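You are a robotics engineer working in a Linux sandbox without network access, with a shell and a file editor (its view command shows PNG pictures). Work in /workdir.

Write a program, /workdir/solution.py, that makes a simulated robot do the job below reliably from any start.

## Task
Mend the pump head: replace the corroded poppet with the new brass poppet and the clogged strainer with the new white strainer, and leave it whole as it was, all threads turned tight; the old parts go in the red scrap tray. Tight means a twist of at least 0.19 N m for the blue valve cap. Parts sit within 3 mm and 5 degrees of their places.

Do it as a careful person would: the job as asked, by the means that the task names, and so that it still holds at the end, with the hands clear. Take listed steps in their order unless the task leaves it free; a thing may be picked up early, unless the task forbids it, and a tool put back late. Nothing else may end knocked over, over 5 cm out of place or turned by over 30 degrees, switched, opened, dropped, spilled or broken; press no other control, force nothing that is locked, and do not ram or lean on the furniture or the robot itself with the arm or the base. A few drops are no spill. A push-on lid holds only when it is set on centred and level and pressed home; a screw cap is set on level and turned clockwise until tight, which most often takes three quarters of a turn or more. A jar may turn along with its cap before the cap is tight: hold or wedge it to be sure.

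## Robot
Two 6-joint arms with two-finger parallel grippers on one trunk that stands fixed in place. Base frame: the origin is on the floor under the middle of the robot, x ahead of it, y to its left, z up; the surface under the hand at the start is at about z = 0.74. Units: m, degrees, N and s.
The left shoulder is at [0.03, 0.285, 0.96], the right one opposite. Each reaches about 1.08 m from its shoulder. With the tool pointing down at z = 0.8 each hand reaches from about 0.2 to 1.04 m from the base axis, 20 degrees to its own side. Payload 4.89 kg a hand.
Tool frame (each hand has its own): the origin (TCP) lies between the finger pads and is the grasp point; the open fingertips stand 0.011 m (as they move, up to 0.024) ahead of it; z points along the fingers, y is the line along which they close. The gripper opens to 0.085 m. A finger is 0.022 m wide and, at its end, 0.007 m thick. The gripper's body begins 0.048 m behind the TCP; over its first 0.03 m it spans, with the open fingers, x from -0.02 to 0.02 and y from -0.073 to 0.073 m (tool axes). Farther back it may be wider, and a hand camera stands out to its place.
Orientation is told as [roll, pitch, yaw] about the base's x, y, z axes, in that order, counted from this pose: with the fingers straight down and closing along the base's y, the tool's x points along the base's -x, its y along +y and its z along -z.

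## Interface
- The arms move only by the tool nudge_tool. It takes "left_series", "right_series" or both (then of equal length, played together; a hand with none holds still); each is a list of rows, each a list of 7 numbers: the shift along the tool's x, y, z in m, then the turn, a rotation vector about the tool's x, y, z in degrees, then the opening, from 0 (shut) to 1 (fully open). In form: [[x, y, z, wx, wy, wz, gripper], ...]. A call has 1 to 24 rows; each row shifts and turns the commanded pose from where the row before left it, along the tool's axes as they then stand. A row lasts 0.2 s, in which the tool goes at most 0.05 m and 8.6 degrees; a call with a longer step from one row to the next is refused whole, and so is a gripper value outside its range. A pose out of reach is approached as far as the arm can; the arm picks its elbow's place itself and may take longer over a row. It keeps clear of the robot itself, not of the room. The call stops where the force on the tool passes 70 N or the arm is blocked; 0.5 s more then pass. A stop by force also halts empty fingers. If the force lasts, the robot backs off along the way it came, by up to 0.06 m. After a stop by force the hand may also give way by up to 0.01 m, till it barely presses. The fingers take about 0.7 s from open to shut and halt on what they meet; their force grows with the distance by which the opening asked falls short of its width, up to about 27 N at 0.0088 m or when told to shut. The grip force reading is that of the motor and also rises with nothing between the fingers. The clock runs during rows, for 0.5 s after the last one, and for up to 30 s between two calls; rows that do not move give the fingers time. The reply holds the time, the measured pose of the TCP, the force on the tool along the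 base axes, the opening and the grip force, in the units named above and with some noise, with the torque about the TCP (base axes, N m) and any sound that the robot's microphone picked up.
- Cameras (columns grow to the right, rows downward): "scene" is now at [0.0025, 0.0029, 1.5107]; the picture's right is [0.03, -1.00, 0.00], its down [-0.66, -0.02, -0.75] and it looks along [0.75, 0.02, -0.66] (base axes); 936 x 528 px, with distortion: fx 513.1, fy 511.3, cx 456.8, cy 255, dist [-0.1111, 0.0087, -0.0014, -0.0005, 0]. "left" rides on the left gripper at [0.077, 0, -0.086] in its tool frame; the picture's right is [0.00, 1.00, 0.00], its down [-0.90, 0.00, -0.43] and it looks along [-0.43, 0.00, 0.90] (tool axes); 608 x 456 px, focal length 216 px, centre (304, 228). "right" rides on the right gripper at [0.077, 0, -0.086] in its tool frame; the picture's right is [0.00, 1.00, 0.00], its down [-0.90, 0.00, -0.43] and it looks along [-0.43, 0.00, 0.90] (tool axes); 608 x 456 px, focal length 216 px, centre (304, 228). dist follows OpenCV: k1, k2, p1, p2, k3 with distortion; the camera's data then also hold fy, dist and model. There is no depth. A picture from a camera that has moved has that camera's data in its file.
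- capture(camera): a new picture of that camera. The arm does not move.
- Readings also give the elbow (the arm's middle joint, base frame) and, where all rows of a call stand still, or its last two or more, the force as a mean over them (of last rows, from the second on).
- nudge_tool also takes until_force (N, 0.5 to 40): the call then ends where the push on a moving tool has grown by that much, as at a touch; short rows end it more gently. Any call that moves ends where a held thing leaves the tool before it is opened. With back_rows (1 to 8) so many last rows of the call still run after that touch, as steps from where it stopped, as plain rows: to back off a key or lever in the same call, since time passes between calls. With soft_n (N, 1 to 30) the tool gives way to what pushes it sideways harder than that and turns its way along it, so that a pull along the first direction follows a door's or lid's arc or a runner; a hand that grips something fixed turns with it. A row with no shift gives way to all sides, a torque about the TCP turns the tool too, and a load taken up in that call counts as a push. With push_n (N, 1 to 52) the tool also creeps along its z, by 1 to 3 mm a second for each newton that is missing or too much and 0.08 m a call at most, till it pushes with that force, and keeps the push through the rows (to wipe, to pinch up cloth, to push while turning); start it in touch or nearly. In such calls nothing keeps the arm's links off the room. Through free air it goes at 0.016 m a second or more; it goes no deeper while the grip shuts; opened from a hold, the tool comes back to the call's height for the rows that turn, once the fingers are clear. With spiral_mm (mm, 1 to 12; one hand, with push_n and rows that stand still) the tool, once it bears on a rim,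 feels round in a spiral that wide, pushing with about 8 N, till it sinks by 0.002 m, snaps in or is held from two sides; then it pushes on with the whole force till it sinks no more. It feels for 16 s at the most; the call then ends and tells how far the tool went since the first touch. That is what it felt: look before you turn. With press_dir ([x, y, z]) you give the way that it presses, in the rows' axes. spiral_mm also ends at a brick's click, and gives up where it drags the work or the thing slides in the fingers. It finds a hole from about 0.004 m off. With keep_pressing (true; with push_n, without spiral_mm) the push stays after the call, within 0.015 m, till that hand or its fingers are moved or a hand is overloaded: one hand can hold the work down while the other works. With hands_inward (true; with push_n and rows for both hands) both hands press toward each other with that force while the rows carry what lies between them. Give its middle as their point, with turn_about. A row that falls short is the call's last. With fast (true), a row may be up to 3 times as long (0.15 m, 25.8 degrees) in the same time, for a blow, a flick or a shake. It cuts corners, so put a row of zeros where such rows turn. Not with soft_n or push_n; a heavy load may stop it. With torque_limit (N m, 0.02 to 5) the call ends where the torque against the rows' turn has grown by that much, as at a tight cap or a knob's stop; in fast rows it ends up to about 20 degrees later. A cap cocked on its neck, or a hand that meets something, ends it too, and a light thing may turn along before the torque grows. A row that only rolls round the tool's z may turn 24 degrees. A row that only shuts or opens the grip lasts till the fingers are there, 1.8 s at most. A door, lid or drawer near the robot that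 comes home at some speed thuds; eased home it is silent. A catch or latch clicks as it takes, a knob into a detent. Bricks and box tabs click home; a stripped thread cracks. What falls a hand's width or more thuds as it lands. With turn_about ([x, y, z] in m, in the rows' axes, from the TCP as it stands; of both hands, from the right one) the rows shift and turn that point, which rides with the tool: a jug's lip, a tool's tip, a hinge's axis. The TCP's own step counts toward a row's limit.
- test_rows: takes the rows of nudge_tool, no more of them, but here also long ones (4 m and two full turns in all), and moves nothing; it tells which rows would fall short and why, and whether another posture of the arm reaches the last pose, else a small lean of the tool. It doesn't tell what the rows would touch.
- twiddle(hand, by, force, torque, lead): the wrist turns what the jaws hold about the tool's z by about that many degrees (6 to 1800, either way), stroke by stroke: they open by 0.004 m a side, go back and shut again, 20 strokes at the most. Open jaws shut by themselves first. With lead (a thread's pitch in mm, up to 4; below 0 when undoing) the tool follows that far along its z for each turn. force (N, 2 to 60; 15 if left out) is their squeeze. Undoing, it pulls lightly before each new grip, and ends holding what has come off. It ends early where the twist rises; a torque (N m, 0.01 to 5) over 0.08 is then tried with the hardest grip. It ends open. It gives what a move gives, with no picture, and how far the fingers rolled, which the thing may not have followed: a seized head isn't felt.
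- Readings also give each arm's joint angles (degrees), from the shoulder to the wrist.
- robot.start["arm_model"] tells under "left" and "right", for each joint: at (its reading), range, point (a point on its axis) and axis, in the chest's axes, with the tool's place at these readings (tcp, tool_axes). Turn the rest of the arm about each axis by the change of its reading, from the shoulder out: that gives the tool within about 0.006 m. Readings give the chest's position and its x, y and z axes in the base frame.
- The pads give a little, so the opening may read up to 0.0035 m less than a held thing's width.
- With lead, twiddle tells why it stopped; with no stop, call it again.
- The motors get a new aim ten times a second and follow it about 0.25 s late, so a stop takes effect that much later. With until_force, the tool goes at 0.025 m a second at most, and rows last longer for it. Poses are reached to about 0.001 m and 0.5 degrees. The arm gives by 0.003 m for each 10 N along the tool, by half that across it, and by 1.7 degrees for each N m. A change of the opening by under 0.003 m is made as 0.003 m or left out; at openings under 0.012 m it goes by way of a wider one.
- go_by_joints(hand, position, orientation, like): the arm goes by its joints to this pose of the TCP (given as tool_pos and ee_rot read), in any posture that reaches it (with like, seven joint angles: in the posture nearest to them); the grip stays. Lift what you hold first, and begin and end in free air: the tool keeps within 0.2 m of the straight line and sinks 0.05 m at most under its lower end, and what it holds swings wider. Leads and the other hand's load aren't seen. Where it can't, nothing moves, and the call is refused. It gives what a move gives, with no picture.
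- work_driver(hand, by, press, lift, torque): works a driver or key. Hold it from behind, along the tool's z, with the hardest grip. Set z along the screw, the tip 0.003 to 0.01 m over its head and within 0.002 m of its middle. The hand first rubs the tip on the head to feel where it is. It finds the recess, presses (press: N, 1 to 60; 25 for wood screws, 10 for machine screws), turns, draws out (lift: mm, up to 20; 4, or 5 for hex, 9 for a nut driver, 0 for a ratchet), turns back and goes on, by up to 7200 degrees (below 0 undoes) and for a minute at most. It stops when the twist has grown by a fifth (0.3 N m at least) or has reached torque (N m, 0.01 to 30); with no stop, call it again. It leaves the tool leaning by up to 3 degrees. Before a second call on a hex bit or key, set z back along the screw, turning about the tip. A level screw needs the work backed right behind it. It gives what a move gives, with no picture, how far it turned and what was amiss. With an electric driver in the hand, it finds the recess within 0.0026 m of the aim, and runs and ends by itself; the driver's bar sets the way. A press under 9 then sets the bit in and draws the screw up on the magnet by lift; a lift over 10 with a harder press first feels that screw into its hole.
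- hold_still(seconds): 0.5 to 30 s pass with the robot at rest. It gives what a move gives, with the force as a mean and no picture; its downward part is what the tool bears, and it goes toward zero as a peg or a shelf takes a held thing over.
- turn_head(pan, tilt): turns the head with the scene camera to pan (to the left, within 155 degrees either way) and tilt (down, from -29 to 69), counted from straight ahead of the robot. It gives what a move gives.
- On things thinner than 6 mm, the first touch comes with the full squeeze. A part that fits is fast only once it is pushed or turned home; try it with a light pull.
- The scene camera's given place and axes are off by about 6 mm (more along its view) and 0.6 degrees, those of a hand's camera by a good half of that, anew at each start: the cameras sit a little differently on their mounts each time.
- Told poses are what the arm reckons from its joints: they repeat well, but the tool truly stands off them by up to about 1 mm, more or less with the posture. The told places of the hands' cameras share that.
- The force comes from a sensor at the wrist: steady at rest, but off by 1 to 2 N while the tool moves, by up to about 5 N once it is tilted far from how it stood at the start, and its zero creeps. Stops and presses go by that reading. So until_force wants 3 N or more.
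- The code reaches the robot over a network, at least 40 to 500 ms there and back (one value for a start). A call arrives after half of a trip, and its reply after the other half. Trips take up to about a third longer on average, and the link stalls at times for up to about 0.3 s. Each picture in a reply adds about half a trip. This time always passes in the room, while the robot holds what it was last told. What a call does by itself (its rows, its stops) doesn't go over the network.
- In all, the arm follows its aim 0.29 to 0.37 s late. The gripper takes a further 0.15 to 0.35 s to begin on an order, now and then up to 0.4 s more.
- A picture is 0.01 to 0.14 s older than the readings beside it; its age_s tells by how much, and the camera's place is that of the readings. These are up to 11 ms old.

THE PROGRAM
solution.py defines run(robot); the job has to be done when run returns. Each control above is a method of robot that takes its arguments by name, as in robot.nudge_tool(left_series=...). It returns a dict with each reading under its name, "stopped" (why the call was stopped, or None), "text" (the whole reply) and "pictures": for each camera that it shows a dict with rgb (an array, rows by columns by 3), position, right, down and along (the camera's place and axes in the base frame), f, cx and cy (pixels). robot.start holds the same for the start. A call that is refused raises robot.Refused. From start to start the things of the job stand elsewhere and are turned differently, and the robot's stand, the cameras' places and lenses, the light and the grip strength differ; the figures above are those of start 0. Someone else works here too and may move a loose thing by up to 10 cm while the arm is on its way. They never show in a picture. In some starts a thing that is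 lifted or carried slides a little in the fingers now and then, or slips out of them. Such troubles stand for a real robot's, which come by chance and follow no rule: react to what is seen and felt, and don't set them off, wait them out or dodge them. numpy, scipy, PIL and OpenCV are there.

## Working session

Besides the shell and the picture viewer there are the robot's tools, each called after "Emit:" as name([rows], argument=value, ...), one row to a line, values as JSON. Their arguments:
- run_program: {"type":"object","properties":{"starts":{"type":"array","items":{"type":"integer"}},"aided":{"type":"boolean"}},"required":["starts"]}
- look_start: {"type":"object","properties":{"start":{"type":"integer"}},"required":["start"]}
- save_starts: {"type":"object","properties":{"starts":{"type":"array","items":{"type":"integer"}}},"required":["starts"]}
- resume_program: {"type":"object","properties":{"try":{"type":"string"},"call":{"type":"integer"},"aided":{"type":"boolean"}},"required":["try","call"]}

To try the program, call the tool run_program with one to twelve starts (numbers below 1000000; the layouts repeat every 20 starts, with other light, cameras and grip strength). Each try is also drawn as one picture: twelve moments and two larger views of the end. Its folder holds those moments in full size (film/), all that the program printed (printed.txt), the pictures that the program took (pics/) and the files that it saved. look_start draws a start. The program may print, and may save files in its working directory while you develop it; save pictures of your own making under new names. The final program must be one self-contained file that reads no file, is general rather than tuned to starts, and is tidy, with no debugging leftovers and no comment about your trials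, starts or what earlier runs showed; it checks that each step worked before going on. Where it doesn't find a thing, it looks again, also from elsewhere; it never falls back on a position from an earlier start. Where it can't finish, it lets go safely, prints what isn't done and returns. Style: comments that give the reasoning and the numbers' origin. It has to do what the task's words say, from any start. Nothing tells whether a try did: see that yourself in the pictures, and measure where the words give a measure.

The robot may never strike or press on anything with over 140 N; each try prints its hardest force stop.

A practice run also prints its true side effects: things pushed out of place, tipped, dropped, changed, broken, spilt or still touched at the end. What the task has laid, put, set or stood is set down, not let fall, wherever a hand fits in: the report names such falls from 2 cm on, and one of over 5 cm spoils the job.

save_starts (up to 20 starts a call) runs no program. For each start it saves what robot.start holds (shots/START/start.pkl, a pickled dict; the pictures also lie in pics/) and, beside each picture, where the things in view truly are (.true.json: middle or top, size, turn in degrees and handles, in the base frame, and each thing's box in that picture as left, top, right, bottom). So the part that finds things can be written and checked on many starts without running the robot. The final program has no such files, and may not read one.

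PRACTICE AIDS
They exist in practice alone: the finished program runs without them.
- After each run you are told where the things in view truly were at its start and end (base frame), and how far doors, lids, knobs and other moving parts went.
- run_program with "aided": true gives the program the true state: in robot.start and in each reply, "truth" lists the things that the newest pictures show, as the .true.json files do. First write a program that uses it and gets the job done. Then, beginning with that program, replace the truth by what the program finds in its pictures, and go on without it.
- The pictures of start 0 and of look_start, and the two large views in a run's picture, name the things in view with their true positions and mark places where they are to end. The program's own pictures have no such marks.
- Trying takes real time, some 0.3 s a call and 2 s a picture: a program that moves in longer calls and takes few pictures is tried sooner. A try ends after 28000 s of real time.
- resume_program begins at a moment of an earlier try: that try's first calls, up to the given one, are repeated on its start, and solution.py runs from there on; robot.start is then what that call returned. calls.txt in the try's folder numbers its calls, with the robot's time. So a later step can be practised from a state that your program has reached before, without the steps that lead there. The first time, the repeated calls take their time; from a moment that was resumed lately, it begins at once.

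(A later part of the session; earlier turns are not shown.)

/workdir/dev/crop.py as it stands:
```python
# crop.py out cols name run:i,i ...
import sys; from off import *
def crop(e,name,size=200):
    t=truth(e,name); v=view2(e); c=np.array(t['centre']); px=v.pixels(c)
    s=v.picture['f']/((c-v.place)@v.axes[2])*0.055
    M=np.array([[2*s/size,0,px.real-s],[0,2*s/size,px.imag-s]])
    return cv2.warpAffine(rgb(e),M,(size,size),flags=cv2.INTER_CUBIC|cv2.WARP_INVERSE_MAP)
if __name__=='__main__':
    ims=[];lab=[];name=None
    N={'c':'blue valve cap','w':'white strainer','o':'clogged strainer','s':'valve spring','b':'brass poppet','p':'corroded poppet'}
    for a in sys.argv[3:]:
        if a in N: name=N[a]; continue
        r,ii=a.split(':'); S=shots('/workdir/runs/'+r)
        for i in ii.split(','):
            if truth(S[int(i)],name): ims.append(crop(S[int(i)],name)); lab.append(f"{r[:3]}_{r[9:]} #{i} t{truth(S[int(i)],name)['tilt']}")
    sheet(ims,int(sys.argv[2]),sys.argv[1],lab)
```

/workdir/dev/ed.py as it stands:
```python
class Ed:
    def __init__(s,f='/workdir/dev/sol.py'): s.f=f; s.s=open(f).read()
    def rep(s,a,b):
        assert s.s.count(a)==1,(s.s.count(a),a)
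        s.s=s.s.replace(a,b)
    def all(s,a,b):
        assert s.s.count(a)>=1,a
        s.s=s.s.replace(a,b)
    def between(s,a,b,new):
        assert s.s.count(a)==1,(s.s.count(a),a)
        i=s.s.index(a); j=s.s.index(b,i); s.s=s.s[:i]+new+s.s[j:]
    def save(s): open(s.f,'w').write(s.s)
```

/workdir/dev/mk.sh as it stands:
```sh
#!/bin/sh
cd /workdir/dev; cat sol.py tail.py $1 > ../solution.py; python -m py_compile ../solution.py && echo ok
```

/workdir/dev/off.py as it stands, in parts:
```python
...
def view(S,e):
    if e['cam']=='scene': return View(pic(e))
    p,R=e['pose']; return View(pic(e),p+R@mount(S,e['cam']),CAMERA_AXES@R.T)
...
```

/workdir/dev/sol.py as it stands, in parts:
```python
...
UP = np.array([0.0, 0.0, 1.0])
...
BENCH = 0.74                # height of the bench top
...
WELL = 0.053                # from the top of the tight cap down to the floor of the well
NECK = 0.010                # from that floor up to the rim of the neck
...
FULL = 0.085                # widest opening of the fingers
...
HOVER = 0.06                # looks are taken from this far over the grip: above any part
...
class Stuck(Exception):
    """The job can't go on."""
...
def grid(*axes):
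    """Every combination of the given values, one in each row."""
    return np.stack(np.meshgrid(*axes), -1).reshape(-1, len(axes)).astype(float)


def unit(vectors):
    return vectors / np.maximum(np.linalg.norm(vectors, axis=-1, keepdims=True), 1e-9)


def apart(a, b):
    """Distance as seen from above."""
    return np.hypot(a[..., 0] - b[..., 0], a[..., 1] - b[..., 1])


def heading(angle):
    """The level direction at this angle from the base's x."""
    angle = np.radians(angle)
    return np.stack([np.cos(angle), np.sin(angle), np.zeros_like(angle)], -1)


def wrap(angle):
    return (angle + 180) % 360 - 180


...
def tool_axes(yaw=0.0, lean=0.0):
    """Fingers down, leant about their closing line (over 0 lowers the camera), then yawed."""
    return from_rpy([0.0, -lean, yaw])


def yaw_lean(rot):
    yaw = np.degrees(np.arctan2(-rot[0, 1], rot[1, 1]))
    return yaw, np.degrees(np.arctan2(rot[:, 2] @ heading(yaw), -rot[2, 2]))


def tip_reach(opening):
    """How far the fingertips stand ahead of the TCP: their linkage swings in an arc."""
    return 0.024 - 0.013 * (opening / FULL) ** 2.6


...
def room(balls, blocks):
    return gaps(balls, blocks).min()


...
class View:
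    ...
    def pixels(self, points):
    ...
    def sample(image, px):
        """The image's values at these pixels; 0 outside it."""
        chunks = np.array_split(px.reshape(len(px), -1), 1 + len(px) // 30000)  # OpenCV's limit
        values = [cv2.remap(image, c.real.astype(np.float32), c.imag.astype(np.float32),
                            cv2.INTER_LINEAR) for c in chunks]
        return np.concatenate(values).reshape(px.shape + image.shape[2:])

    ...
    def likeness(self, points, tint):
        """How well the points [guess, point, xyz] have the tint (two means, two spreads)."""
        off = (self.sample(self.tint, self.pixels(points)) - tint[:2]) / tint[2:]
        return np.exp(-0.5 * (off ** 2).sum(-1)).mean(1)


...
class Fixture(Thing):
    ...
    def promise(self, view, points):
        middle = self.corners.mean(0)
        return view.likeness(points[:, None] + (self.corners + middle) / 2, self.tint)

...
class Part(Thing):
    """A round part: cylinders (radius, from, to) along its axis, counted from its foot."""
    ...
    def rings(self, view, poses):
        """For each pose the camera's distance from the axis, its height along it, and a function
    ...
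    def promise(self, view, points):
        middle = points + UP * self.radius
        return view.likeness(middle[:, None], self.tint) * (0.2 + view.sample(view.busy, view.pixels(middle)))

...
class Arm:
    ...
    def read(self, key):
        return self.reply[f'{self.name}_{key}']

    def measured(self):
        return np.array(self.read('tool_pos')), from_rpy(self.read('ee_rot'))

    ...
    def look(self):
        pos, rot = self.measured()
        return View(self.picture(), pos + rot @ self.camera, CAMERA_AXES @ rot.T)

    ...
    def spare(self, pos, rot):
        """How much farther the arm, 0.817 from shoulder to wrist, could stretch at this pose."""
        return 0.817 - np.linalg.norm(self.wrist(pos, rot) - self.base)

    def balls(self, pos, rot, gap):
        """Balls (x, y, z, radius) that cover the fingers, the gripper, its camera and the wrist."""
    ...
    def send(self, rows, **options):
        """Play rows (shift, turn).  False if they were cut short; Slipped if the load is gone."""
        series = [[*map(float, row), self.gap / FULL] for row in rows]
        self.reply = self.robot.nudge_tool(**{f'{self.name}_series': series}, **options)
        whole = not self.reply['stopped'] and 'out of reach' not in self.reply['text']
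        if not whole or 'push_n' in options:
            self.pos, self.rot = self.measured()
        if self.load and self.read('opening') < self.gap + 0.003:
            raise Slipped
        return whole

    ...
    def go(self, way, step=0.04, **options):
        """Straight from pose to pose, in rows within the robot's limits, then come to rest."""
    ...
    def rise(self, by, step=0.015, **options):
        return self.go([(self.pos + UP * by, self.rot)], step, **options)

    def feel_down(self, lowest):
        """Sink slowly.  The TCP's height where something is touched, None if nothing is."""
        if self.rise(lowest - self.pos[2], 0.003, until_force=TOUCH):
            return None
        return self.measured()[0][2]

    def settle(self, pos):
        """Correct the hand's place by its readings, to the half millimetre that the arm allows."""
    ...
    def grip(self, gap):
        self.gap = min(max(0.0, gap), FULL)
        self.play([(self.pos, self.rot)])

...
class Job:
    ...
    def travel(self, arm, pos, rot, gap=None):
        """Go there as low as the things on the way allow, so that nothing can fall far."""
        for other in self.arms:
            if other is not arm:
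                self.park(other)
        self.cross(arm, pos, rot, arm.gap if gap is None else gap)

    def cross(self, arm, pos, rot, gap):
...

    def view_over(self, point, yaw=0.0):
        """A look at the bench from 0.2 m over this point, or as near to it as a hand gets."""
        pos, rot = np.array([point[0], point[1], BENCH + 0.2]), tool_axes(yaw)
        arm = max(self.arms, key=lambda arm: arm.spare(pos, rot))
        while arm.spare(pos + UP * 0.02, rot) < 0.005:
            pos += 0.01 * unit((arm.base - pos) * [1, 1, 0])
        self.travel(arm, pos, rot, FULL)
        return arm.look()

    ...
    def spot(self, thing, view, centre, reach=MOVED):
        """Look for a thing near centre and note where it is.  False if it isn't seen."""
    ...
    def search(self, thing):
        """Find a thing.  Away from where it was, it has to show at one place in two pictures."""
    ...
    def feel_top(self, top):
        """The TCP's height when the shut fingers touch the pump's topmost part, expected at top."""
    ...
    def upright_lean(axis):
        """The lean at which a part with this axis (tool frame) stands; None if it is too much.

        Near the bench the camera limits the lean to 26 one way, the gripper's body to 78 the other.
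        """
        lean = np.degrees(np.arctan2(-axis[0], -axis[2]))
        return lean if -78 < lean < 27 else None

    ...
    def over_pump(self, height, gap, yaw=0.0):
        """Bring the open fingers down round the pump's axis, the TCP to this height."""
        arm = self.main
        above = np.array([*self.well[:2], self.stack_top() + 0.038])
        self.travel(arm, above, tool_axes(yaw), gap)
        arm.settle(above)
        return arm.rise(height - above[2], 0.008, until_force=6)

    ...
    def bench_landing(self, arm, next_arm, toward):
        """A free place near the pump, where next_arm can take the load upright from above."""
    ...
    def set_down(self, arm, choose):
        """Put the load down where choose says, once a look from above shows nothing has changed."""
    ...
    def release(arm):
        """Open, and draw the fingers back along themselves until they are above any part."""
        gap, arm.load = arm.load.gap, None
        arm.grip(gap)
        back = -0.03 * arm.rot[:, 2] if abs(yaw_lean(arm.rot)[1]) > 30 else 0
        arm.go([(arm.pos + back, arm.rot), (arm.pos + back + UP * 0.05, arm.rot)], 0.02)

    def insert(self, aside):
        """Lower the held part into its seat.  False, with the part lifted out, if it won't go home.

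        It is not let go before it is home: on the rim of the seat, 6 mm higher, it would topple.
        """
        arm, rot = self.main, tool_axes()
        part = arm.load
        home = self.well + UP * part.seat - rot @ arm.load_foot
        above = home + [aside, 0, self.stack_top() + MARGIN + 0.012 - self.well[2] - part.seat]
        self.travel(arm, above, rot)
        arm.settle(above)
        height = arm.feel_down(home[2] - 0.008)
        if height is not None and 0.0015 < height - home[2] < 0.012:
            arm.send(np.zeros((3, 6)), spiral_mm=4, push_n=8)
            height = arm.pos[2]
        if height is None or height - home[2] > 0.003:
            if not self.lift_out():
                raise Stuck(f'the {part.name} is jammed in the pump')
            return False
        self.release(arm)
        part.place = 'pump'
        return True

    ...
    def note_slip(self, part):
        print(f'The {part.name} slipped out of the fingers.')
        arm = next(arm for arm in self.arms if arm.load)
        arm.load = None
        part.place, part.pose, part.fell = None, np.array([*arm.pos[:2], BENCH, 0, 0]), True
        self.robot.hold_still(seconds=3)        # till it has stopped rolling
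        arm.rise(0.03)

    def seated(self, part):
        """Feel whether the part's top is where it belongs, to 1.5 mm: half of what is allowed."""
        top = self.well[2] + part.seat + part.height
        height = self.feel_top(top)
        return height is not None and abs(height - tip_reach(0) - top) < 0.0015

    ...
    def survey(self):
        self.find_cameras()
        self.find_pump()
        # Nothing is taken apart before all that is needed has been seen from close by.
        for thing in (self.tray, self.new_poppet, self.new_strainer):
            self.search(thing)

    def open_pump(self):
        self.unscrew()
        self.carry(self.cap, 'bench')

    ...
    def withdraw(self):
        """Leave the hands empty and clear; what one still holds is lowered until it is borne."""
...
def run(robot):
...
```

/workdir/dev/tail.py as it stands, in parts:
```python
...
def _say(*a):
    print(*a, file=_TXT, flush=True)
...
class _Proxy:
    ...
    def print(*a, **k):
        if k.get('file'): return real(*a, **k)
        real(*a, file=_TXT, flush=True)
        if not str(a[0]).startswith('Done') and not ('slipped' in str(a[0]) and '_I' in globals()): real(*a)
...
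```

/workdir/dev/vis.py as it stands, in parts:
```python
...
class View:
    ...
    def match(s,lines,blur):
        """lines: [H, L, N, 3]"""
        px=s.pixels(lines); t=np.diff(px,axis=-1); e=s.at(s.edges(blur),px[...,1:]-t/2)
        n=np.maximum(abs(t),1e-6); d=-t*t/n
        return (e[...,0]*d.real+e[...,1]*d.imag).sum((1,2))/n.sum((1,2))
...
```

View /tmp/a.png

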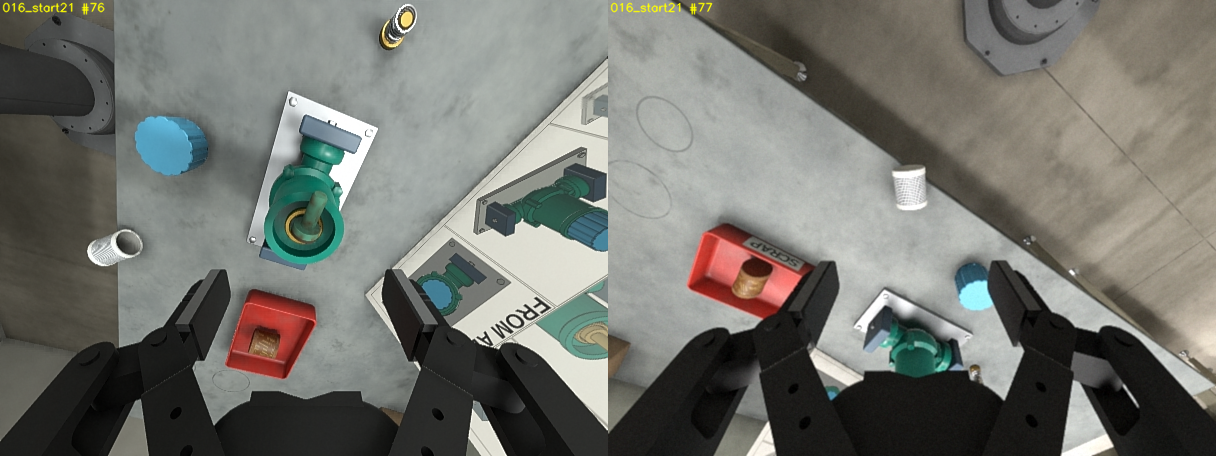

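```bash
cd /workdir/dev; cp sol.py sol_v1.py; cat > /tmp/e.py <<'E'
import sys; sys.path.insert(0,'/workdir/dev')
from ed import Ed
e=Ed()
# prefilter
e.rep("""        if len(attitudes) > 1:      # only the likeliest sixth of the points is worth that much time
            points = points[np.argsort(-self.promise(view, points))[:1 + len(points) // 6]]
""","""        if len(attitudes) > 1:      # two seconds' worth of points: the likeliest, if there are more
            points = points[np.argsort(-self.promise(view, points))[:4500]]
""")
e.rep("""        middle = points + UP * self.radius
        return view.likeness(middle[:, None], self.tint) * (0.2 + view.sample(view.busy, view.pixels(middle)))
""","""        middle = points[:, None] + UP * self.radius
        rim = middle + self.radius * heading(np.arange(0, 360, 45))
        return view.likeness(middle, self.tint) * (0.2 + view.sample(view.busy, view.pixels(rim)).mean(1))
""")
e.rep('''    pose = None

    def find(''','''    pose = None

    def note(self, pose):
        self.pose = pose

    def find(''')
e.between('class Part(Thing):','    def rings(self','''class Part(Thing):
    """A round part: cylinders (radius, from, to) along its axis, counted from its foot."""

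    def __init__(self, name, cylinders, tint, enough, width, hold, seat, hollow=False):
        self.name, self.cylinders, self.tint = name, cylinders, np.array(tint)
        self.enough = enough    # the score from which a match is believed
        self.width = width      # between the pads
        self.hold = hold        # the TCP's height over its foot when it is gripped standing
        self.seat = seat        # the height of its foot over the floor of the pump's well
        self.hollow = hollow    # whether its foot is open and its top shut
        self.radius, self.height = cylinders[0][0], cylinders[-1][2]
        self.plain = len(cylinders) == 1    # its outline is the same end for end
        # How it may have fallen.  A poppet's thin end droops by 10 degrees.
        self.fallen = ([(angle, 90) for angle in range(0, 180, 15)] + [(0, 180)] if self.plain
                       else [(angle, 100) for angle in range(0, 360, 15)])
        self.fell = False       # whether it has ever fallen over
        self.doubtful = False   # whether its ends may have been mistaken since
        self.place = None       # 'pump', 'bench', 'tray' or 'hand'; None if unknown

    @property
    def lying(self):
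        return 45 < self.pose[4] < 135

    def ends(self, poses):
        """The foot and the axis at these poses."""
        tilt = np.radians(poses[..., 4:])
        level = heading(poses[..., 3]) * np.sin(tilt)
        raised = self.radius * np.sin(tilt) + self.height * (poses[..., 4:] > 135)
        return poses[..., :3] + UP * raised - level * self.height / 2, level + UP * np.cos(tilt)

    def swapped(self, pose):
        """The pose at which a plain part shows the same outline, end for end."""
        x, y = pose[:2] + self.ends(pose)[1][:2] * self.cylinders[0][1]
        return np.array([x, y, pose[2], pose[3] + 180, 180 - pose[4]])

    def note(self, pose):
        """A plain part's top is taken to be where it was; failing that, toward the robot."""
        if self.pose is not None:
            before, now = self.ends(self.pose)[1], self.ends(pose)[1]
            if abs(before @ now) < 0.7:
                self.fell, self.doubtful = True, self.hollow
            if self.plain and (before - [0.1, 0, 0]) @ now < 0:
                pose = self.swapped(pose)
        self.pose = pose

    def lose(self, near, axis=UP):
        """All that is known of the part is that it should be about there, and so turned."""
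        angles = np.arctan2([axis[1], np.hypot(*axis[:2])], [axis[0], axis[2]])
        self.place, self.pose = None, np.array([*near[:2], BENCH, *np.degrees(angles)])

    def span(self, rot):
        """How wide it is between fingers that close along the y of rot."""
        return self.height if abs(self.ends(self.pose)[1] @ rot[:, 1]) > 0.7 else self.width

''')
e.rep("""        x, y, floor, angle, tilt = self.pose
        if tilt:
""","""        x, y, floor, angle = self.pose[:4]
        if self.lying:
""")
e.rep('''def gaps(balls''','''def clear_of(width):
    """The opening with which a part is approached and left: 12 mm to spare on each side."""
    return min(FULL, width + 0.024)


def gaps(balls''')
e.rep("""        angles = np.arange(8)[:, None] * np.pi / 4
        rim = np.cos(angles) * [0, 1, 0] + np.sin(angles) * np.cross(self.load_axis, [0, 1, 0])
""","""        angles = np.arange(12)[:, None] * np.pi / 6
        across = unit(np.cross(self.load_axis, [1, 1, 1]))
        rim = np.cos(angles) * across + np.sin(angles) * np.cross(self.load_axis, across)
""")
e.rep("np.zeros(18)]","np.zeros(26)]")
e.rep("""0.0058, 0.011, 0.04)]    # lying, its thin end droops by 10""","""0.0058, 0.011, 0.04)]""")
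e.rep("hold=0.036, seat=NECK)","hold=0.036, seat=NECK, hollow=True)")
e.rep("""(0, 0, 0.1, 0.1), 0.75,
                                 width=0.04, hold=0.04, seat=0)""","""(0, 0, 0.1, 0.1), 0.75,
                                 width=0.04, hold=0.04, seat=0, hollow=True)""")
e.all(", seat=0, lying=100)",", seat=0)")
e.rep("thing.find(view, points, thing.lying)","thing.find(view, points, thing.fallen)")
e.rep("""        thing.pose = pose
        thing.place = 'tray'""","""        thing.note(pose)
        thing.place = 'tray'""")
e.between("    def feel_top(self, top):","    # ------------------------------------------------------------ taking",'''    def feel_top(self, arm, top, rot):
        """By how much the shut fingers find a top above this point; None if it isn't there."""
        touch = top + UP * tip_reach(0)
        above = touch + UP * 0.016
        self.travel(arm, above, rot)
        arm.grip(0)
        arm.settle(above)
        height = arm.feel_down(touch[2] - 0.008)
        arm.rise(above[2] - arm.pos[2])
        return None if height is None else height - touch[2]

    def feel_pump(self, height):
        """The same for the pump's topmost part, expected at this height over the well."""
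        return self.feel_top(self.main, self.well + UP * height, tool_axes())

''')
e.rep("""        self.cap_touch = self.feel_top(self.well[2] + WELL)
        if self.cap_touch is None:
            raise Stuck('the cap is not at the height where it was seen')
        self.well[2] = self.cap_touch - tip_reach(0) - WELL
""","""        error = self.feel_pump(WELL)
        if error is None:
            raise Stuck('the cap is not at the height where it was seen')
        self.well[2] += error
""")
e.rep("""        self.cap_touch = None   # the TCP's height when the shut fingers touch the tight cap
""","")
e.rep("""        top = self.well[2] + part.seat + part.height
        height = self.feel_top(top)
        return height is not None and abs(height - tip_reach(0) - top) < 0.0015
""","""        error = self.feel_pump(part.seat + part.height)
        return error is not None and abs(error) < 0.0015
""")
e.rep("""        height = self.feel_top(self.well[2] + WELL)
        return tight and height is not None and abs(height - self.cap_touch) < 0.0012
""","""        error = self.feel_pump(WELL)
        return tight and error is not None and abs(error) < 0.0012
""")
e.between("    def grip_point(self","    def over_pump(",'''    @staticmethod
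    def grip_point(part, rot):
        """Where the TCP goes to take a part off the bench."""
        if not part.lying:
            return part.pose[:3] + UP * part.hold
        # Across the middle of its last cylinder, or by its ends; the fingertips just off the bench.
        foot, axis = part.ends(part.pose)
        span = part.span(rot)
        middle = foot + axis * (span / 2 if span == part.height else np.mean(part.cylinders[-1][1:]))
        lowest = part.pose[2] + 0.001 - tip_reach(span) * rot[2, 2] + 0.011 * abs(rot[2, 0])
        return middle + rot[:, 2] * max(lowest - middle[2], 0.005) / rot[2, 2]

    @staticmethod
    def righting(axis):
        """How to turn up a held part with this axis (tool frame): (lean, quarter turns still lacking).

        Near the bench the camera limits the lean to 26 one way and the gripper's body to 78 the
        other, so one grip turns a part by a quarter at most.  The lean is None if it can't help.
        """
        if not axis[1]:
            upright = np.degrees(np.arctan2(-axis[0], -axis[2]))
            for lacking, lean in ((0, upright), (1, wrap(upright + 90)), (2, wrap(upright + 180))):
                if -78 < lean < 27:
                    return lean, lacking
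        return None, 2

    def best_grasp(self, part, wanted):
        """The (arm, rot) to take a part off the bench with; the wanted arm and no lean if possible."""
        blocks, axis = self.blocks(part), part.ends(part.pose)[1]
        if part.lying:
            yaws = wrap(part.pose[3] + np.arange(0, 360, 90))
            angles = grid(yaws[yaws > -150], [26, 12, 0, -12, -26])
        else:
            angles = grid(np.arange(-135, 136, 15), [0, 8, 14, 20, 26, -12, -24])
        options = []
        for arm, (yaw, lean) in itertools.product(self.arms, angles):
            rot = tool_axes(yaw, lean)
            pos = self.grip_point(part, rot)
            gap = room(arm.balls(pos, rot, clear_of(part.span(rot))), blocks)
            if gap < 0.003 or min(arm.spare(pos, rot), arm.spare(pos + UP * (HOVER + 0.01), rot)) < 0.003:
                continue
            # A cost of 100 is one more set-down on the way.
            ends_at, lacking = self.righting(np.round(axis @ rot, 6))
            cost = 0.1 * abs(yaw) + abs(lean) + 1500 * max(0, 0.02 - gap) + 100 * lacking
            cost += 100 * (arm is not wanted or ends_at is None or abs(ends_at) > 1 or lacking > 0)
            options.append((cost, arm, rot))
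        if not options:
            raise Stuck(f'no hand can get at the {part.name}')
        return min(options, key=lambda option: option[0])[1:]

    def take_from_bench(self, part, wanted):
        """The arm that now holds the part; None if the part was not as it was thought to be."""
        arm, rot = self.best_grasp(part, wanted)
        self.travel(arm, self.grip_point(part, rot) + UP * HOVER, rot, clear_of(part.span(rot)))
        noted = part.pose
        if not self.spot(part, arm.look(), noted):
            part.place = None
            return None
        if apart(part.pose, noted) > 0.012 or part.ends(part.pose)[1] @ part.ends(noted)[1] < 0.97:
            return None     # too far from the place, or over 14 degrees from the way, that was planned for
        if part.doubtful and not part.lying and rot[2, 2] < -0.999:
            self.feel_ends(part, arm, rot)
            return None
        pos = self.grip_point(part, rot)
        arm.go([(pos + UP * (HOVER - 0.015), rot)])
        arm.settle(pos + UP * (HOVER - 0.015))
        taken = (arm.go([(pos, rot)], 0.008, until_force=6)
                 and self.close_on(part, arm, part.span(rot), *part.ends(part.pose)))
        arm.rise(pos[2] + HOVER - arm.pos[2])
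        return arm if taken else None

    def feel_ends(self, part, arm, rot):
        """Find out which end of a hollow part is up: the shut fingers sink into the open one."""
        upside_down = self.feel_top(arm, part.pose[:3] + UP * part.height, rot) is None
        if upside_down != (part.pose[4] > 90):
            part.pose = part.swapped(part.pose)
        part.doubtful = False

    @staticmethod
    def close_on(part, arm, span, foot, axis):
        """Grip the part at full force, which takes 9 mm less than its span.  False if it's missed."""
        arm.grip(span - 0.009 if span > 0.02 else 0)
        if abs(arm.read('opening') - span) > 0.003:
            arm.grip(clear_of(span))
            return False
        # The pads have centred it between them, and squared it with them.
        middle = (foot + axis * part.height / 2 - arm.measured()[0]) @ arm.rot * [1, 0, 1]
        arm.load_axis = unit(axis @ arm.rot * ([0, 1, 0] if span == part.height else [1, 0, 1]))
        arm.load, arm.load_foot, arm.load_span = part, middle - arm.load_axis * part.height / 2, span
        part.place = 'hand'
        return True

''')
e.rep("""        self.load = self.load_foot = self.load_axis = None      # what it holds, in the tool frame
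""","""        self.load = self.load_span = None           # the part that it holds, and how wide that is
        self.load_foot = self.load_axis = None      # in the tool frame
""")
e.rep("""        if not (self.over_pump(foot[2] + part.hold, part.gap) and self.close_on(part, arm, foot, UP)):
            arm.rise(0.04)
            part.place, part.pose = None, np.array([*self.well[:2], BENCH, 0, 0])
""","""        if not (self.over_pump(foot[2] + part.hold, clear_of(part.width))
                and self.close_on(part, arm, part.width, foot, UP)):
            arm.rise(0.04)
            part.lose(self.well)
""")
e.rep("arm.balls(pos, rot, arm.load.gap)","arm.balls(pos, rot, clear_of(arm.load_span))")
e.rep("""        lean = self.upright_lean(arm.load_axis)
        if lean is None:    # it stays lying, with its top toward the robot, as the next grasp needs it
            angles = [(0 if arm.load_axis[0] > 0 else 179, yaw_lean(arm.rot)[1])]
        else:
""","""        lean = self.righting(arm.load_axis)[0]
        if lean is None:    # it stays lying, with its top toward the robot, as the next grasp needs it
            lean = yaw_lean(arm.rot)[1]
            top = tool_axes(0, lean) @ arm.load_axis
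            yaw = wrap(180 - np.degrees(np.arctan2(top[1], top[0])))
            angles = [(yaw if yaw > -150 else 179, lean)]
        else:
""")
e.rep("""        foot = arm.pos + arm.rot @ arm.load_foot
        self.release(arm)
        part.place, part.pose = None, np.array([*foot[:2], BENCH, 0, 0])
        self.spot(part, arm.look(), foot)
""","""        part.lose(arm.pos + arm.rot @ (arm.load_foot + arm.load_axis * part.height / 2), arm.rot @ arm.load_axis)
        self.release(arm)
        if yaw_lean(arm.rot)[1] > -30:      # leant farther, the camera looks past it
            self.spot(part, arm.look(), part.pose)
""")
e.rep("""        gap, arm.load = arm.load.gap, None
        arm.grip(gap)
""","""        arm.load = None
        arm.grip(clear_of(arm.load_span))
""")
e.rep("for _ in range(14):","for _ in range(24):")
e.rep("""        part.place, part.pose, part.fell = None, np.array([*arm.pos[:2], BENCH, 0, 0]), True
""","""        part.lose(arm.pos)
        part.fell, part.doubtful = True, part.hollow
""")
e.rep("arm.grip(self.cap.gap)\n        return whole","arm.grip(clear_of(self.cap.width))\n        return whole")
e.all("self.cap.gap","clear_of(self.cap.width)")
e.save()
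E
python /tmp/e.py; grep -n "\.gap\b" sol.py | grep -v "arm.gap\|self.gap"; python -m pyflakes sol.py 2>/dev/null; python -c "import sol"
```

```text
(no output)
```

```bash
cd /workdir/dev; cat > /tmp/e.py <<'E'
import sys; sys.path.insert(0,'/workdir/dev')
from ed import Ed
e=Ed()
e.rep("""        if not axis[1]:
            upright = np.degrees(np.arctan2(-axis[0], -axis[2]))
            for lacking, lean in ((0, upright), (1, wrap(upright + 90)), (2, wrap(upright + 180))):
                if -78 < lean < 27:
                    return lean, lacking
        return None, 2
""","""        for lacking in (0, 1):
            lean = wrap(np.degrees(np.arctan2(-axis[0], -axis[2])) + 90 * lacking)
            if -78 < lean < 27 and abs(axis[1]) < 0.5:
                return lean, lacking
        return None, 2
""")
e.rep("self.righting(np.round(axis @ rot, 6))","self.righting(axis @ rot)")
e.rep("""        if lean is None:    # it stays lying, with its top toward the robot, as the next grasp needs it
            lean = yaw_lean(arm.rot)[1]
            top = tool_axes(0, lean) @ arm.load_axis
""","""        if lean is None:    # it stays as it is, but with its top toward the robot, for the next grip
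            lean = yaw_lean(arm.rot)[1]
            top = tool_axes(0, lean) @ arm.load_axis - [0.01, 0, 0]
""")
e.rep("""        inside = [part.seat + part.height for part in self.parts if part.place == 'pump']
        return self.well[2] + max([NECK] + inside)
""","""        \"\"\"The top of what is in the pump.  A part that has gone astray may be resting on that.\"\"\"
        inside = [part.seat + part.height for part in self.parts if part.place == 'pump']
        astray = [part.height for part in self.parts if part.fell and part.place is None]
        return self.well[2] + max([NECK] + inside) + sum(astray)
""")
e.rep("""        above = touch + UP * 0.016
        self.travel(arm, above, rot)
        arm.grip(0)
""","""        self.travel(arm, touch + UP * 0.016, rot, 0)
        above = np.array([*touch[:2], arm.pos[2]])
        arm.grip(0)
""")
e.rep("""                return
        raise Stuck(f'the {thing.name} is nowhere to be seen')
""","""                return
        if thing is self.tray or not self.seated(thing):    # it may have fallen into its seat
            raise Stuck(f'the {thing.name} is nowhere to be seen')
        thing.place = 'pump'
""")
e.save()
E
python /tmp/e.py; cat > b2.py <<'E'
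# experiment: cap and white strainer are put upside down / lying on purpose, then recovered
def _experiment(robot):
    job=Job(robot); job.survey()
    def upset(part,flips):
        # make the program believe that the part is upside down, so that it turns it over
        part.fell=True; part.pose=part.swapped(part.pose)
        for _ in range(flips):
            arm=None
            while arm is None:
                if part.place is None: job.search(part)
                arm=job.take_from_bench(part,job.main)
            job.set_down(arm,lambda: job.bench_landing(arm,job.main,job.well))
        part.lose(part.pose); part.fell,part.doubtful=True,part.hollow
        _say('UPSET DONE',part.name)
    def tryit(f,*a):
        try: f(*a)
        except Slipped: job.note_slip(next(a for a in job.arms if a.load).load)
        except Stuck as s:
            print('STUCK',s)
            for arm in job.arms:
                if arm.load: arm.feel_down(BENCH+0.02); job.release(arm)
    job.open_pump()
    tryit(job.carry,job.old_strainer,'tray'); tryit(job.carry,job.spring,'bench'); tryit(job.carry,job.old_poppet,'tray'); tryit(job.carry,job.new_poppet,'pump')
    tryit(upset,job.spring,1); tryit(job.carry,job.spring,'pump')
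    tryit(upset,job.new_strainer,2); tryit(job.carry,job.new_strainer,'pump')
    tryit(upset,job.cap,2); tryit(job.close_pump); job.withdraw()
E
./mk.sh b2.py
```

```text
ok
```

Emit:
run_program(starts=[1,2,3,6], aided=true)

```text
start 1: the program ran to its end; ended at 992 s after 450 calls; force stops 0; side effects: none; picture: runs/017_start1/film.png
truly, at the start (base frame, m): brass poppet middle [0.873, 0.259, 0.76], turned 50.0 degrees; white strainer middle [0.766, 0.254, 0.763], turned -147.0 degrees; blue valve cap middle [0.84, 0.1, 0.881], turned -90.0 degrees; red scrap tray top [0.87, -0.17, 0.744], turned -90.0 degrees
truly, at the end (base frame, m): blue valve cap middle [0.84, 0.1, 0.881], turned 23.0 degrees; corroded poppet middle [0.869, -0.141, 0.764], turned -180.0 degrees; clogged strainer middle [0.841, -0.228, 0.767], turned -90.0 degrees; red scrap tray top [0.87, -0.17, 0.744], turned -90.0 degrees
calls 450 cpu 64

start 2: the program ran to its end; ended at 1072 s after 466 calls; force stops 0; side effects: none; picture: runs/017_start2/film.png
truly, at the start (base frame, m): brass poppet middle [0.732, 0.16, 0.76], turned 56.0 degrees; white strainer middle [0.781, 0.103, 0.763], turned 72.0 degrees; blue valve cap middle [0.89, 0.15, 0.881], turned -90.0 degrees; red scrap tray top [0.92, -0.12, 0.744], turned -90.0 degrees
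truly, at the end (base frame, m): blue valve cap middle [0.89, 0.15, 0.881], turned -10.0 degrees; corroded poppet middle [0.904, -0.076, 0.764], turned -170.0 degrees; clogged strainer middle [0.92, -0.137, 0.767], turned -90.0 degrees; red scrap tray top [0.92, -0.12, 0.744], turned -90.0 degrees
calls 466 cpu 59

start 3: the program ran to its end; ended at 971 s after 459 calls; force stops 0; side effects: none; picture: runs/017_start3/film.png
truly, at the start (base frame, m): brass poppet middle [0.733, 0.068, 0.76], turned -102.0 degrees; white strainer middle [0.799, 0.37, 0.763], turned 96.0 degrees; blue valve cap middle [0.84, 0.05, 0.881], turned -90.0 degrees; red scrap tray top [0.87, -0.22, 0.744], turned -90.0 degrees
truly, at the end (base frame, m): blue valve cap middle [0.84, 0.05, 0.881], turned 9.0 degrees; corroded poppet middle [0.868, -0.266, 0.764], turned -1.0 degrees; clogged strainer middle [0.87, -0.206, 0.767], turned -91.0 degrees; red scrap tray top [0.87, -0.22, 0.744], turned -90.0 degrees
calls 459 cpu 63

start 6: the program ran to its end; ended at 893 s after 425 calls; force stops 0; side effects: none; picture: runs/017_start6/film.png
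truly, at the start (base frame, m): brass poppet middle [0.731, 0.139, 0.76], turned -141.0 degrees; white strainer middle [0.919, -0.102, 0.763], turned -41.0 degrees; blue valve cap middle [0.84, 0.0, 0.881], turned -90.0 degrees; red scrap tray top [0.87, -0.27, 0.744], turned -90.0 degrees
truly, at the end (base frame, m): brass poppet middle [0.84, 0.0, 0.872], turned -138.0 degrees; white strainer middle [0.841, 0.0, 0.875], turned -97.0 degrees; blue valve cap middle [0.84, 0.0, 0.881], turned 24.0 degrees; corroded poppet middle [0.872, -0.315, 0.764], turned -179.0 degrees; clogged strainer middle [0.869, -0.257, 0.767], turned -89.0 degrees; red scrap tray top [0.87, -0.27, 0.744], turned -90.0 degrees
calls 425 cpu 67
```

```bash
cd /workdir/dev; cat > st.py <<'E'
# st.py run... : the story of a run, one short token for each event
import sys,re
for r in sys.argv[1:]:
    out=[]
    for l in open(f'/workdir/runs/{r}/log.txt'):
        l=l.rstrip()
        m=re.match(r'(\d+) (\S+) ([lr]) x\d+ \[(.*?)\] \[(.*?)\] F\[(.*?)\] Tz (\S+) op (\S+) (.*)',l)
        if l.startswith('Done'): out.append('|'+l[6:].split()[0]+'\n  '); continue
        if l.startswith(('UPSET','STUCK','Stopped','The ','FELL','INJECT','Trace','calls')): out.append('<<'+re.sub(r' +',' ',l)[:95].replace(' out of the fingers.','')+'>>'); continue
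        if not m: continue
        pos=[float(x) for x in m[4].split(',')]; rpy=[float(x) for x in m[5].split(',')]; rest=m[9]
        at=f"{m[3]}({pos[0]:.2f},{pos[1]:.2f},{pos[2]:.3f} y{rpy[2]:.0f} l{-rpy[1]:.0f})"
        if 'the force on the tool passed' in rest or 'blocked' in rest or 'out of reach' in rest: out.append(f'!!{m[1]}'+at+rest[-90:])
        if '[grip<close_on' in rest: out.append(f'{m[1]}G{at}{float(m[8])*1000:.0f}')
        elif '[grip<release<set_down' in rest: out.append('D'+at)
        elif 'feel_down<insert' in rest: out.append(f'I{pos[2]:.4f}')
        elif 'spiral_mm' in rest: out.append(f'S{pos[2]:.4f}')
        elif 'feel_down<feel_top<feel_ends' in rest: out.append('ends:'+('shut' if 'stopped' in rest else 'open'))
        elif 'feel_down<feel_top' in rest: out.append(f'f{pos[2]:.4f}' if 'stopped' in rest else 'f-')
        elif '[grip<screw' in rest and float(m[8])>0.07: out.append(f'T{last}')
        elif 'view_over' in rest and 'park' not in rest: out.append('v')
        last=m[7]
    print(r,' '.join(out))
E
python st.py 017_start1 017_start2 017_start3 017_start6
```

```text
017_start1 f0.9286 v v v f0.9347 76Gl(0.84,0.10,0.898 y-0 l-0)57 Dl(0.69,0.10,0.775 y-0 l-0) 88Gl(0.84,0.10,0.892 y-0 l-0)40 Dl(0.73,-0.18,0.780 y-0 l-0) 106Gr(0.73,-0.18,0.779 y-0 l-0)40 Dr(0.87,-0.19,0.783 y-0 l0) 120Gl(0.84,0.10,0.893 y0 l-0)18 Dl(0.71,0.00,0.771 y0 l-0) 131Gl(0.84,0.10,0.891 y0 l-0)12 Dl(0.73,-0.18,0.779 y0 l-0) 147Gr(0.73,-0.18,0.781 y0 l-0)12 Dr(0.87,-0.14,0.785 y-89 l-0) 162Gl(0.87,0.26,0.780 y30 l-0)12 I0.8919 f0.9154 184Gl(0.71,0.00,0.771 y-0 l0)19 Dl(0.87,0.28,0.771 y-0 l0) <<UPSET DONE spring>> v 199Gl(0.87,0.28,0.771 y0 l-0)19 I0.8932 f0.9176 216Gl(0.77,0.25,0.781 y0 l14)39 Dl(0.78,0.32,0.771 y61 l-76) v 233Gr(0.76,0.29,0.766 y60 l27)39 Dr(0.71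,-0.01,0.766 y-60 l-65) <<UPSET DONE white strainer>> v v ends:open 262Gr(0.71,-0.00,0.780 y-30 l14)40 Dr(0.68,-0.13,0.772 y-59 l-76) v 276Gr(0.66,-0.13,0.766 y-53 l26)39 Dr(0.71,-0.01,0.767 y-60 l-64) v 292Gl(0.71,0.00,0.779 y-15 l-0)40 I0.8915 f0.9225 310Gr(0.69,0.10,0.776 y-0 l14)57 Dr(0.68,-0.13,0.772 y-60 l-76) v 328Gr(0.67,-0.12,0.774 y-56 l26)57 Dr(0.69,0.08,0.763 y-60 l-64) <<UPSET DONE valve cap>> v ends:open 351Gr(0.69,0.08,0.776 y-0 l14)58 Dr(0.68,-0.13,0.771 y-60 l-76) v 369Gr(0.68,-0.11,0.774 y-64 l26)57 Dr(0.69,0.08,0.770 y-59 l-64) v ends:shut 393Gl(0.69,0.08,0.777 y0 l-0)58 I0.8983 f0.9348 T0.36 f0.9288 <<calls 450 cpu 64>>
017_start2 f0.9291 v v v f0.9351 76Gl(0.89,0.15,0.897 y0 l-0)57 Dl(0.88,0.35,0.775 y0 l-0) 88Gl(0.89,0.15,0.892 y0 l0)40 Dl(0.78,-0.13,0.779 y0 l0) 105Gr(0.78,-0.13,0.780 y-0 l-0)40 Dr(0.92,-0.14,0.784 y-0 l-0) 118Gl(0.89,0.15,0.894 y0 l-0)18 Dl(0.78,0.21,0.771 y0 l-0) 129Gl(0.89,0.15,0.892 y0 l-0)12 Dl(0.78,-0.13,0.780 y0 l-0) 145Gr(0.78,-0.13,0.780 y-0 l0)12 Dr(0.90,-0.08,0.784 y-90 l0) 160Gl(0.73,0.16,0.781 y0 l-0)12 I0.8962 S0.8928 f0.9160 179Gr(0.78,0.21,0.771 y-1 l14)19 Dr(0.73,-0.08,0.771 y-60 l-76) <<UPSET DONE spring>> v 196Gl(0.71,-0.06,0.771 y0 l-0)20 I0.9230 Dl(0.76,0.19,0.771 y0 l0) 213Gl(0.76,0.19,0.772 y-15 l0)19 I0.8934 f0.9179 233Gr(0.78,0.10,0.780 y0 l14)40 Dr(0.73,-0.09,0.772 y-60 l-76) v 248Gr(0.70,-0.06,0.765 y-55 l26)40 Dr(0.74,0.12,0.766 y-60 l-64) <<UPSET DONE white strainer>> v ends:open 274Gr(0.74,0.13,0.780 y0 l14)40 Dr(0.73,-0.09,0.771 y-59 l-76) v 291Gr(0.72,-0.07,0.766 y-60 l26)39 Dr(0.74,0.12,0.766 y-60 l-64) v 308Gl(0.74,0.13,0.780 y-0 l0)40 I0.8919 f0.9227 327Gl(0.88,0.35,0.776 y-0 l14)57 Dl(0.72,0.16,0.770 y60 l-76) v 344Gr(0.72,0.15,0.774 y59 l26)58 Dr(0.74,0.13,0.764 y-60 l-64) <<UPSET DONE valve cap>>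 v ends:open 370Gr(0.74,0.13,0.776 y-0 l14)57 Dr(0.73,-0.08,0.771 y-60 l-76) v 386Gr(0.71,-0.07,0.774 y-60 l26)58 Dr(0.74,0.12,0.769 y-60 l-64) v ends:shut 409Gl(0.74,0.13,0.776 y-0 l-0)58 I0.8985 f0.9351 T0.33 f0.9290 <<calls 466 cpu 59>>
017_start3 f0.9287 v v v f0.9350 75Gl(0.84,0.05,0.898 y-0 l-0)57 Dl(0.83,0.25,0.776 y-0 l-0) 89Gl(0.84,0.05,0.892 y0 l-0)40 Dl(0.73,-0.19,0.780 y0 l-0) 105Gr(0.73,-0.19,0.779 y-0 l-0)40 Dr(0.87,-0.21,0.784 y-1 l0) 119Gl(0.84,0.05,0.892 y0 l0)18 Dl(0.71,-0.01,0.770 y0 l0) 130Gl(0.84,0.05,0.892 y0 l0)12 Dl(0.73,-0.19,0.780 y0 l0) 146Gr(0.73,-0.19,0.780 y-0 l-0)12 Dr(0.87,-0.27,0.784 y89 l-0) 164Gl(0.73,0.14,0.780 y0 l-0)12 I0.8957 S0.8925 f0.9157 182Gr(0.71,-0.01,0.770 y-0 l14)18 Dr(0.68,-0.20,0.772 y-59 l-76) <<UPSET DONE spring>> v 196Gr(0.65,-0.16,0.767 y-54 l26)20 Dr(0.72,-0.07,0.765 y-60 l-64) v 214Gl(0.71,-0.05,0.771 y0 l-0)19 I0.8934 f0.9177 231Gl(0.80,0.37,0.780 y0 l14)40 Dl(0.70,0.19,0.770 y60 l-76) v 247Gr(0.68,0.16,0.766 y62 l26)39 Dr(0.69,0.03,0.766 y-60 l-64) <<UPSET DONE white strainer>> v ends:open 274Gr(0.69,0.03,0.780 y0 l14)40 Dr(0.68,-0.18,0.771 y-60 l-76) v 289Gr(0.67,-0.17,0.766 y-60 l26)40 Dr(0.69,0.02,0.767 y-60 l-64) v 304Gl(0.69,0.03,0.780 y0 l-0)40 I0.8899 f0.9228 320Gl(0.84,0.26,0.776 y-0 l14)58 Dl(0.68,0.06,0.771 y59 l-76) v 340Gr(0.67,0.05,0.773 y57 l26)57 Dr(0.69,0.03,0.766 y-60 l-64) <<UPSET DONE valve cap>> v ends:open 364Gr(0.69,0.03,0.776 y-0 l14)58 Dr(0.68,-0.18,0.771 y-59 l-76) v 382Gr(0.67,-0.16,0.774 y-60 l26)58 Dr(0.69,0.03,0.770 y-60 l-64) v ends:shut 404Gl(0.69,0.03,0.776 y-0 l0)58 I0.8979 f0.9348 T0.37 f0.9289 <<calls 459 cpu 63>>
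017_start6 f0.9289 v v v f0.9347 73Gr(0.84,-0.00,0.898 y0 l-0)57 Dr(0.69,0.00,0.776 y0 l-0) 85Gr(0.84,0.00,0.892 y0 l-0)40 Dr(0.87,-0.26,0.784 y0 l-0) 97Gr(0.84,-0.00,0.893 y0 l-0)18 Dr(0.71,-0.10,0.771 y0 l-0) 109Gr(0.84,0.00,0.892 y0 l-0)12 Dr(0.87,-0.31,0.784 y-89 l0) 124Gr(0.73,0.14,0.780 y-0 l0)12 I0.8963 S0.8923 f0.9157 144Gr(0.71,-0.10,0.771 y-15 l14)20 Dr(0.68,-0.23,0.771 y-60 l-76) <<UPSET DONE spring>> v 160Gr(0.65,-0.20,0.767 y-56 l26)20 Dr(0.72,-0.12,0.764 y-60 l-64) v 177Gr(0.71,-0.10,0.771 y0 l0)19 I0.9232 Dr(0.71,-0.10,0.771 y0 l-0) 194Gr(0.71,-0.10,0.771 y0 l-0)19 I0.8924 f0.9178 208Gr(0.92,-0.10,0.780 y0 l14)40 Dr(0.68,-0.23,0.771 y-59 l-76) v 223Gr(0.67,-0.20,0.766 y-64 l26)39 Dr(0.71,-0.11,0.766 y-60 l-64) <<UPSET DONE white strainer>> v ends:open v v 255Gr(0.71,-0.10,0.781 y-30 l14)40 Dr(0.68,-0.24,0.771 y-61 l-76) v 269Gr(0.67,-0.22,0.766 y-60 l26)40 Dr(0.71,-0.11,0.765 y-60 l-64) v 284Gr(0.71,-0.10,0.780 y-15 l0)40 I0.8921 f0.9228 301Gr(0.69,0.00,0.776 y0 l14)57 Dr(0.70,-0.25,0.772 y-61 l-76) v 317Gr(0.69,-0.24,0.773 y-60 l26)57 Dr(0.69,-0.02,0.762 y-59 l-64) <<UPSET DONE valve cap>> v ends:open 338Gr(0.69,-0.02,0.776 y0 l14)58 Dr(0.68,-0.23,0.771 y-59 l-76) v 354Gr(0.68,-0.21,0.774 y-65 l26)57 Dr(0.69,-0.02,0.769 y-60 l-64) v 370Gr(0.69,-0.02,0.776 y0 l0)58 I0.8980 f0.9348 T0.37 f0.9289 <<calls 425 cpu 67>>
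```

```bash
cd /workdir/runs; awk '$1>=355 && $1<=393 && /^[0-9]/{p=1} $1>393 && /^[0-9]/{p=0} p' 017_start1/log.txt | grep "find\|SHOT" | cut -c1-130 | sed -e 's/  */ /g'; for a in "017_start2 186 215" "017_start6 166 196"; do set -- $a; echo $1; awk -v a=$2 -v b=$3 '$1>=a && $1<=b && /^[0-9]/{p=1} $1>b && /^[0-9]/{p=0} p' $1/log.txt | grep "find spr\|SHOT" | cut -c1-130 | sed -e 's/  */ /g'; done
```

```text
360 0.0 SHOT#62 right [picture<look<view_over<search<carry]
 find valve cap 0.57 [ 0.6806 -0.1139 0.74 0. 0. ] err [-1.4 0.1] tilt 90 cpu 0.2
 find valve cap 0.83 [ 0.6805 -0.1156 0.74 22.1987 90. ] err [-1.5 -1.6] tilt 90 cpu 1.0
362 0.0 SHOT#63 right [picture<look<take_from_bench<carry<close_pump]
 find valve cap 0.57 [ 0.6887 -0.111 0.74 0. 0. ] err [6.7 3. ] tilt 90 cpu 0.2
 find valve cap 0.74 [ 0.6817 -0.1145 0.74 116.3392 90. ] err [-0.3 -0.5] tilt 90 cpu 0.7
364 0.0 SHOT#64 right [picture<look<take_from_bench<carry<close_pump]
 find valve cap 0.37 [ 0.6842 -0.1134 0.74 0. 0. ] err [2.2 0.6] tilt 90 cpu 0.1
 find valve cap 0.95 [ 0.6816 -0.1138 0.74 116.368 90. ] err [-0.4 0.2] tilt 90 cpu 0.6
372 0.0 SHOT#65 right [picture<look<set_down<carry<close_pump]
379 0.0 SHOT#66 left [picture<look<view_over<search<carry]
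 find valve cap 1.02 [0.691 0.0813 0.74 0. 0. ] err [1. 0.3] tilt 0 cpu 0.3
 find valve cap 1.00 [ 0.6929 0.0811 0.74 -1.4202 180. ] err [2.9 0.1] tilt 0 cpu 0.9
381 0.0 SHOT#67 left [picture<look<take_from_bench<carry<close_pump]
 find valve cap 1.03 [0.6904 0.0809 0.74 0. 0. ] err [ 0.4 -0.1] tilt 0 cpu 0.2
 find valve cap 0.80 [ 0.6924 0.0813 0.74 -24.3002 180. ] err [2.4 0.3] tilt 0 cpu 0.8
390 0.0 SHOT#68 left [picture<look<take_from_bench<carry<close_pump]
 find valve cap 1.05 [0.6903 0.081 0.74 0. 0. ] err [ 0.3 -0. ] tilt 0 cpu 0.2
 find valve cap 0.83 [ 0.6926 0.0806 0.74 -20.7002 180. ] err [ 2.6 -0.4] tilt 0 cpu 0.7
017_start2
188 0.0 SHOT#31 right [picture<look<view_over<search<carry]
 find spring 0.89 [ 0.7118 -0.0574 0.74 0. 0. ] err [0.8 2.6] tilt 180 cpu 0.2
 find spring 0.90 [ 0.712 -0.0573 0.74 -24.3002 180. ] err [1. 2.7] tilt 180 cpu 1.0
191 0.0 SHOT#32 left [picture<look<take_from_bench<carry<tryit]
 find spring 0.90 [ 0.7125 -0.0605 0.74 0. 0. ] err [ 1.5 -0.5] tilt 180 cpu 0.2
 find spring 0.90 [ 0.713 -0.0605 0.74 -24.3002 180. ] err [ 2. -0.5] tilt 180 cpu 0.7
203 0.0 SHOT#33 left [picture<look<set_down<carry<tryit]
208 0.0 SHOT#34 left [picture<look<set_down<carry<tryit]
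 find spring 0.93 [0.758 0.1891 0.74 0. 0. ] err [ 0. -0.9] tilt 180 cpu 0.3
 find spring 0.86 [ 0.7592 0.1881 0.74 13.5334 90. ] err [ 1.2 -1.9] tilt 180 cpu 1.0
210 0.0 SHOT#35 left [picture<look<take_from_bench<carry<tryit]
 find spring 0.90 [0.7582 0.1894 0.74 0. 0. ] err [ 0.2 -0.6] tilt 180 cpu 0.2
 find spring 0.90 [ 0.7587 0.1894 0.74 -24.3002 180. ] err [ 0.7 -0.6] tilt 180 cpu 1.0
017_start6
169 0.0 SHOT#28 right [picture<look<view_over<search<carry]
 find spring 0.75 [ 0.7116 -0.0979 0.74 0. 0. ] err [2.6 2.1] tilt 180 cpu 0.2
 find spring 0.85 [ 0.7093 -0.0998 0.74 54.7408 90. ] err [0.3 0.2] tilt 180 cpu 1.2
171 0.0 SHOT#29 right [picture<look<take_from_bench<carry<tryit]
 find spring 0.97 [ 0.7082 -0.1019 0.74 0. 0. ] err [-0.8 -1.9] tilt 180 cpu 0.2
 find spring 0.95 [ 0.7089 -0.101 0.74 -24.3002 180. ] err [-0.1 -1. ] tilt 180 cpu 1.0
173 0.0 SHOT#30 right [picture<look<take_from_bench<carry<tryit]
 find spring 0.90 [ 0.7098 -0.0994 0.74 0. 0. ] err [0.8 0.6] tilt 180 cpu 0.2
 find spring 0.91 [ 0.7105 -0.0994 0.74 -24.3002 180. ] err [1.5 0.6] tilt 180 cpu 0.8
183 0.0 SHOT#31 right [picture<look<set_down<carry<tryit]
188 0.0 SHOT#32 right [picture<look<set_down<carry<tryit]
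 find spring 0.90 [ 0.7097 -0.0993 0.74 0. 0. ] err [ 0.7 -0.3] tilt 180 cpu 0.2
 find spring 0.90 [ 0.7118 -0.1008 0.74 12.872 90. ] err [ 2.8 -1.8] tilt 180 cpu 0.8
190 0.0 SHOT#33 right [picture<look<take_from_bench<carry<tryit]
 find spring 0.90 [ 0.7096 -0.0989 0.74 0. 0. ] err [0.6 0.1] tilt 180 cpu 0.2
 find spring 0.89 [ 0.7114 -0.101 0.74 17.1888 90. ] err [ 2.4 -2. ] tilt 180 cpu 1.0
```

```bash
cd /workdir/dev; python crop.py /tmp/a.png 7 s 017_start6:26,27,28,29,30,32,33 016_start23:18,26,27 017_start2:31,32,34,35 017_start3:31,32,33,34,35 016_start30:24,25,26,27 016_start25:36,37,38,39,40,41,42
```

```text
(no output)
```

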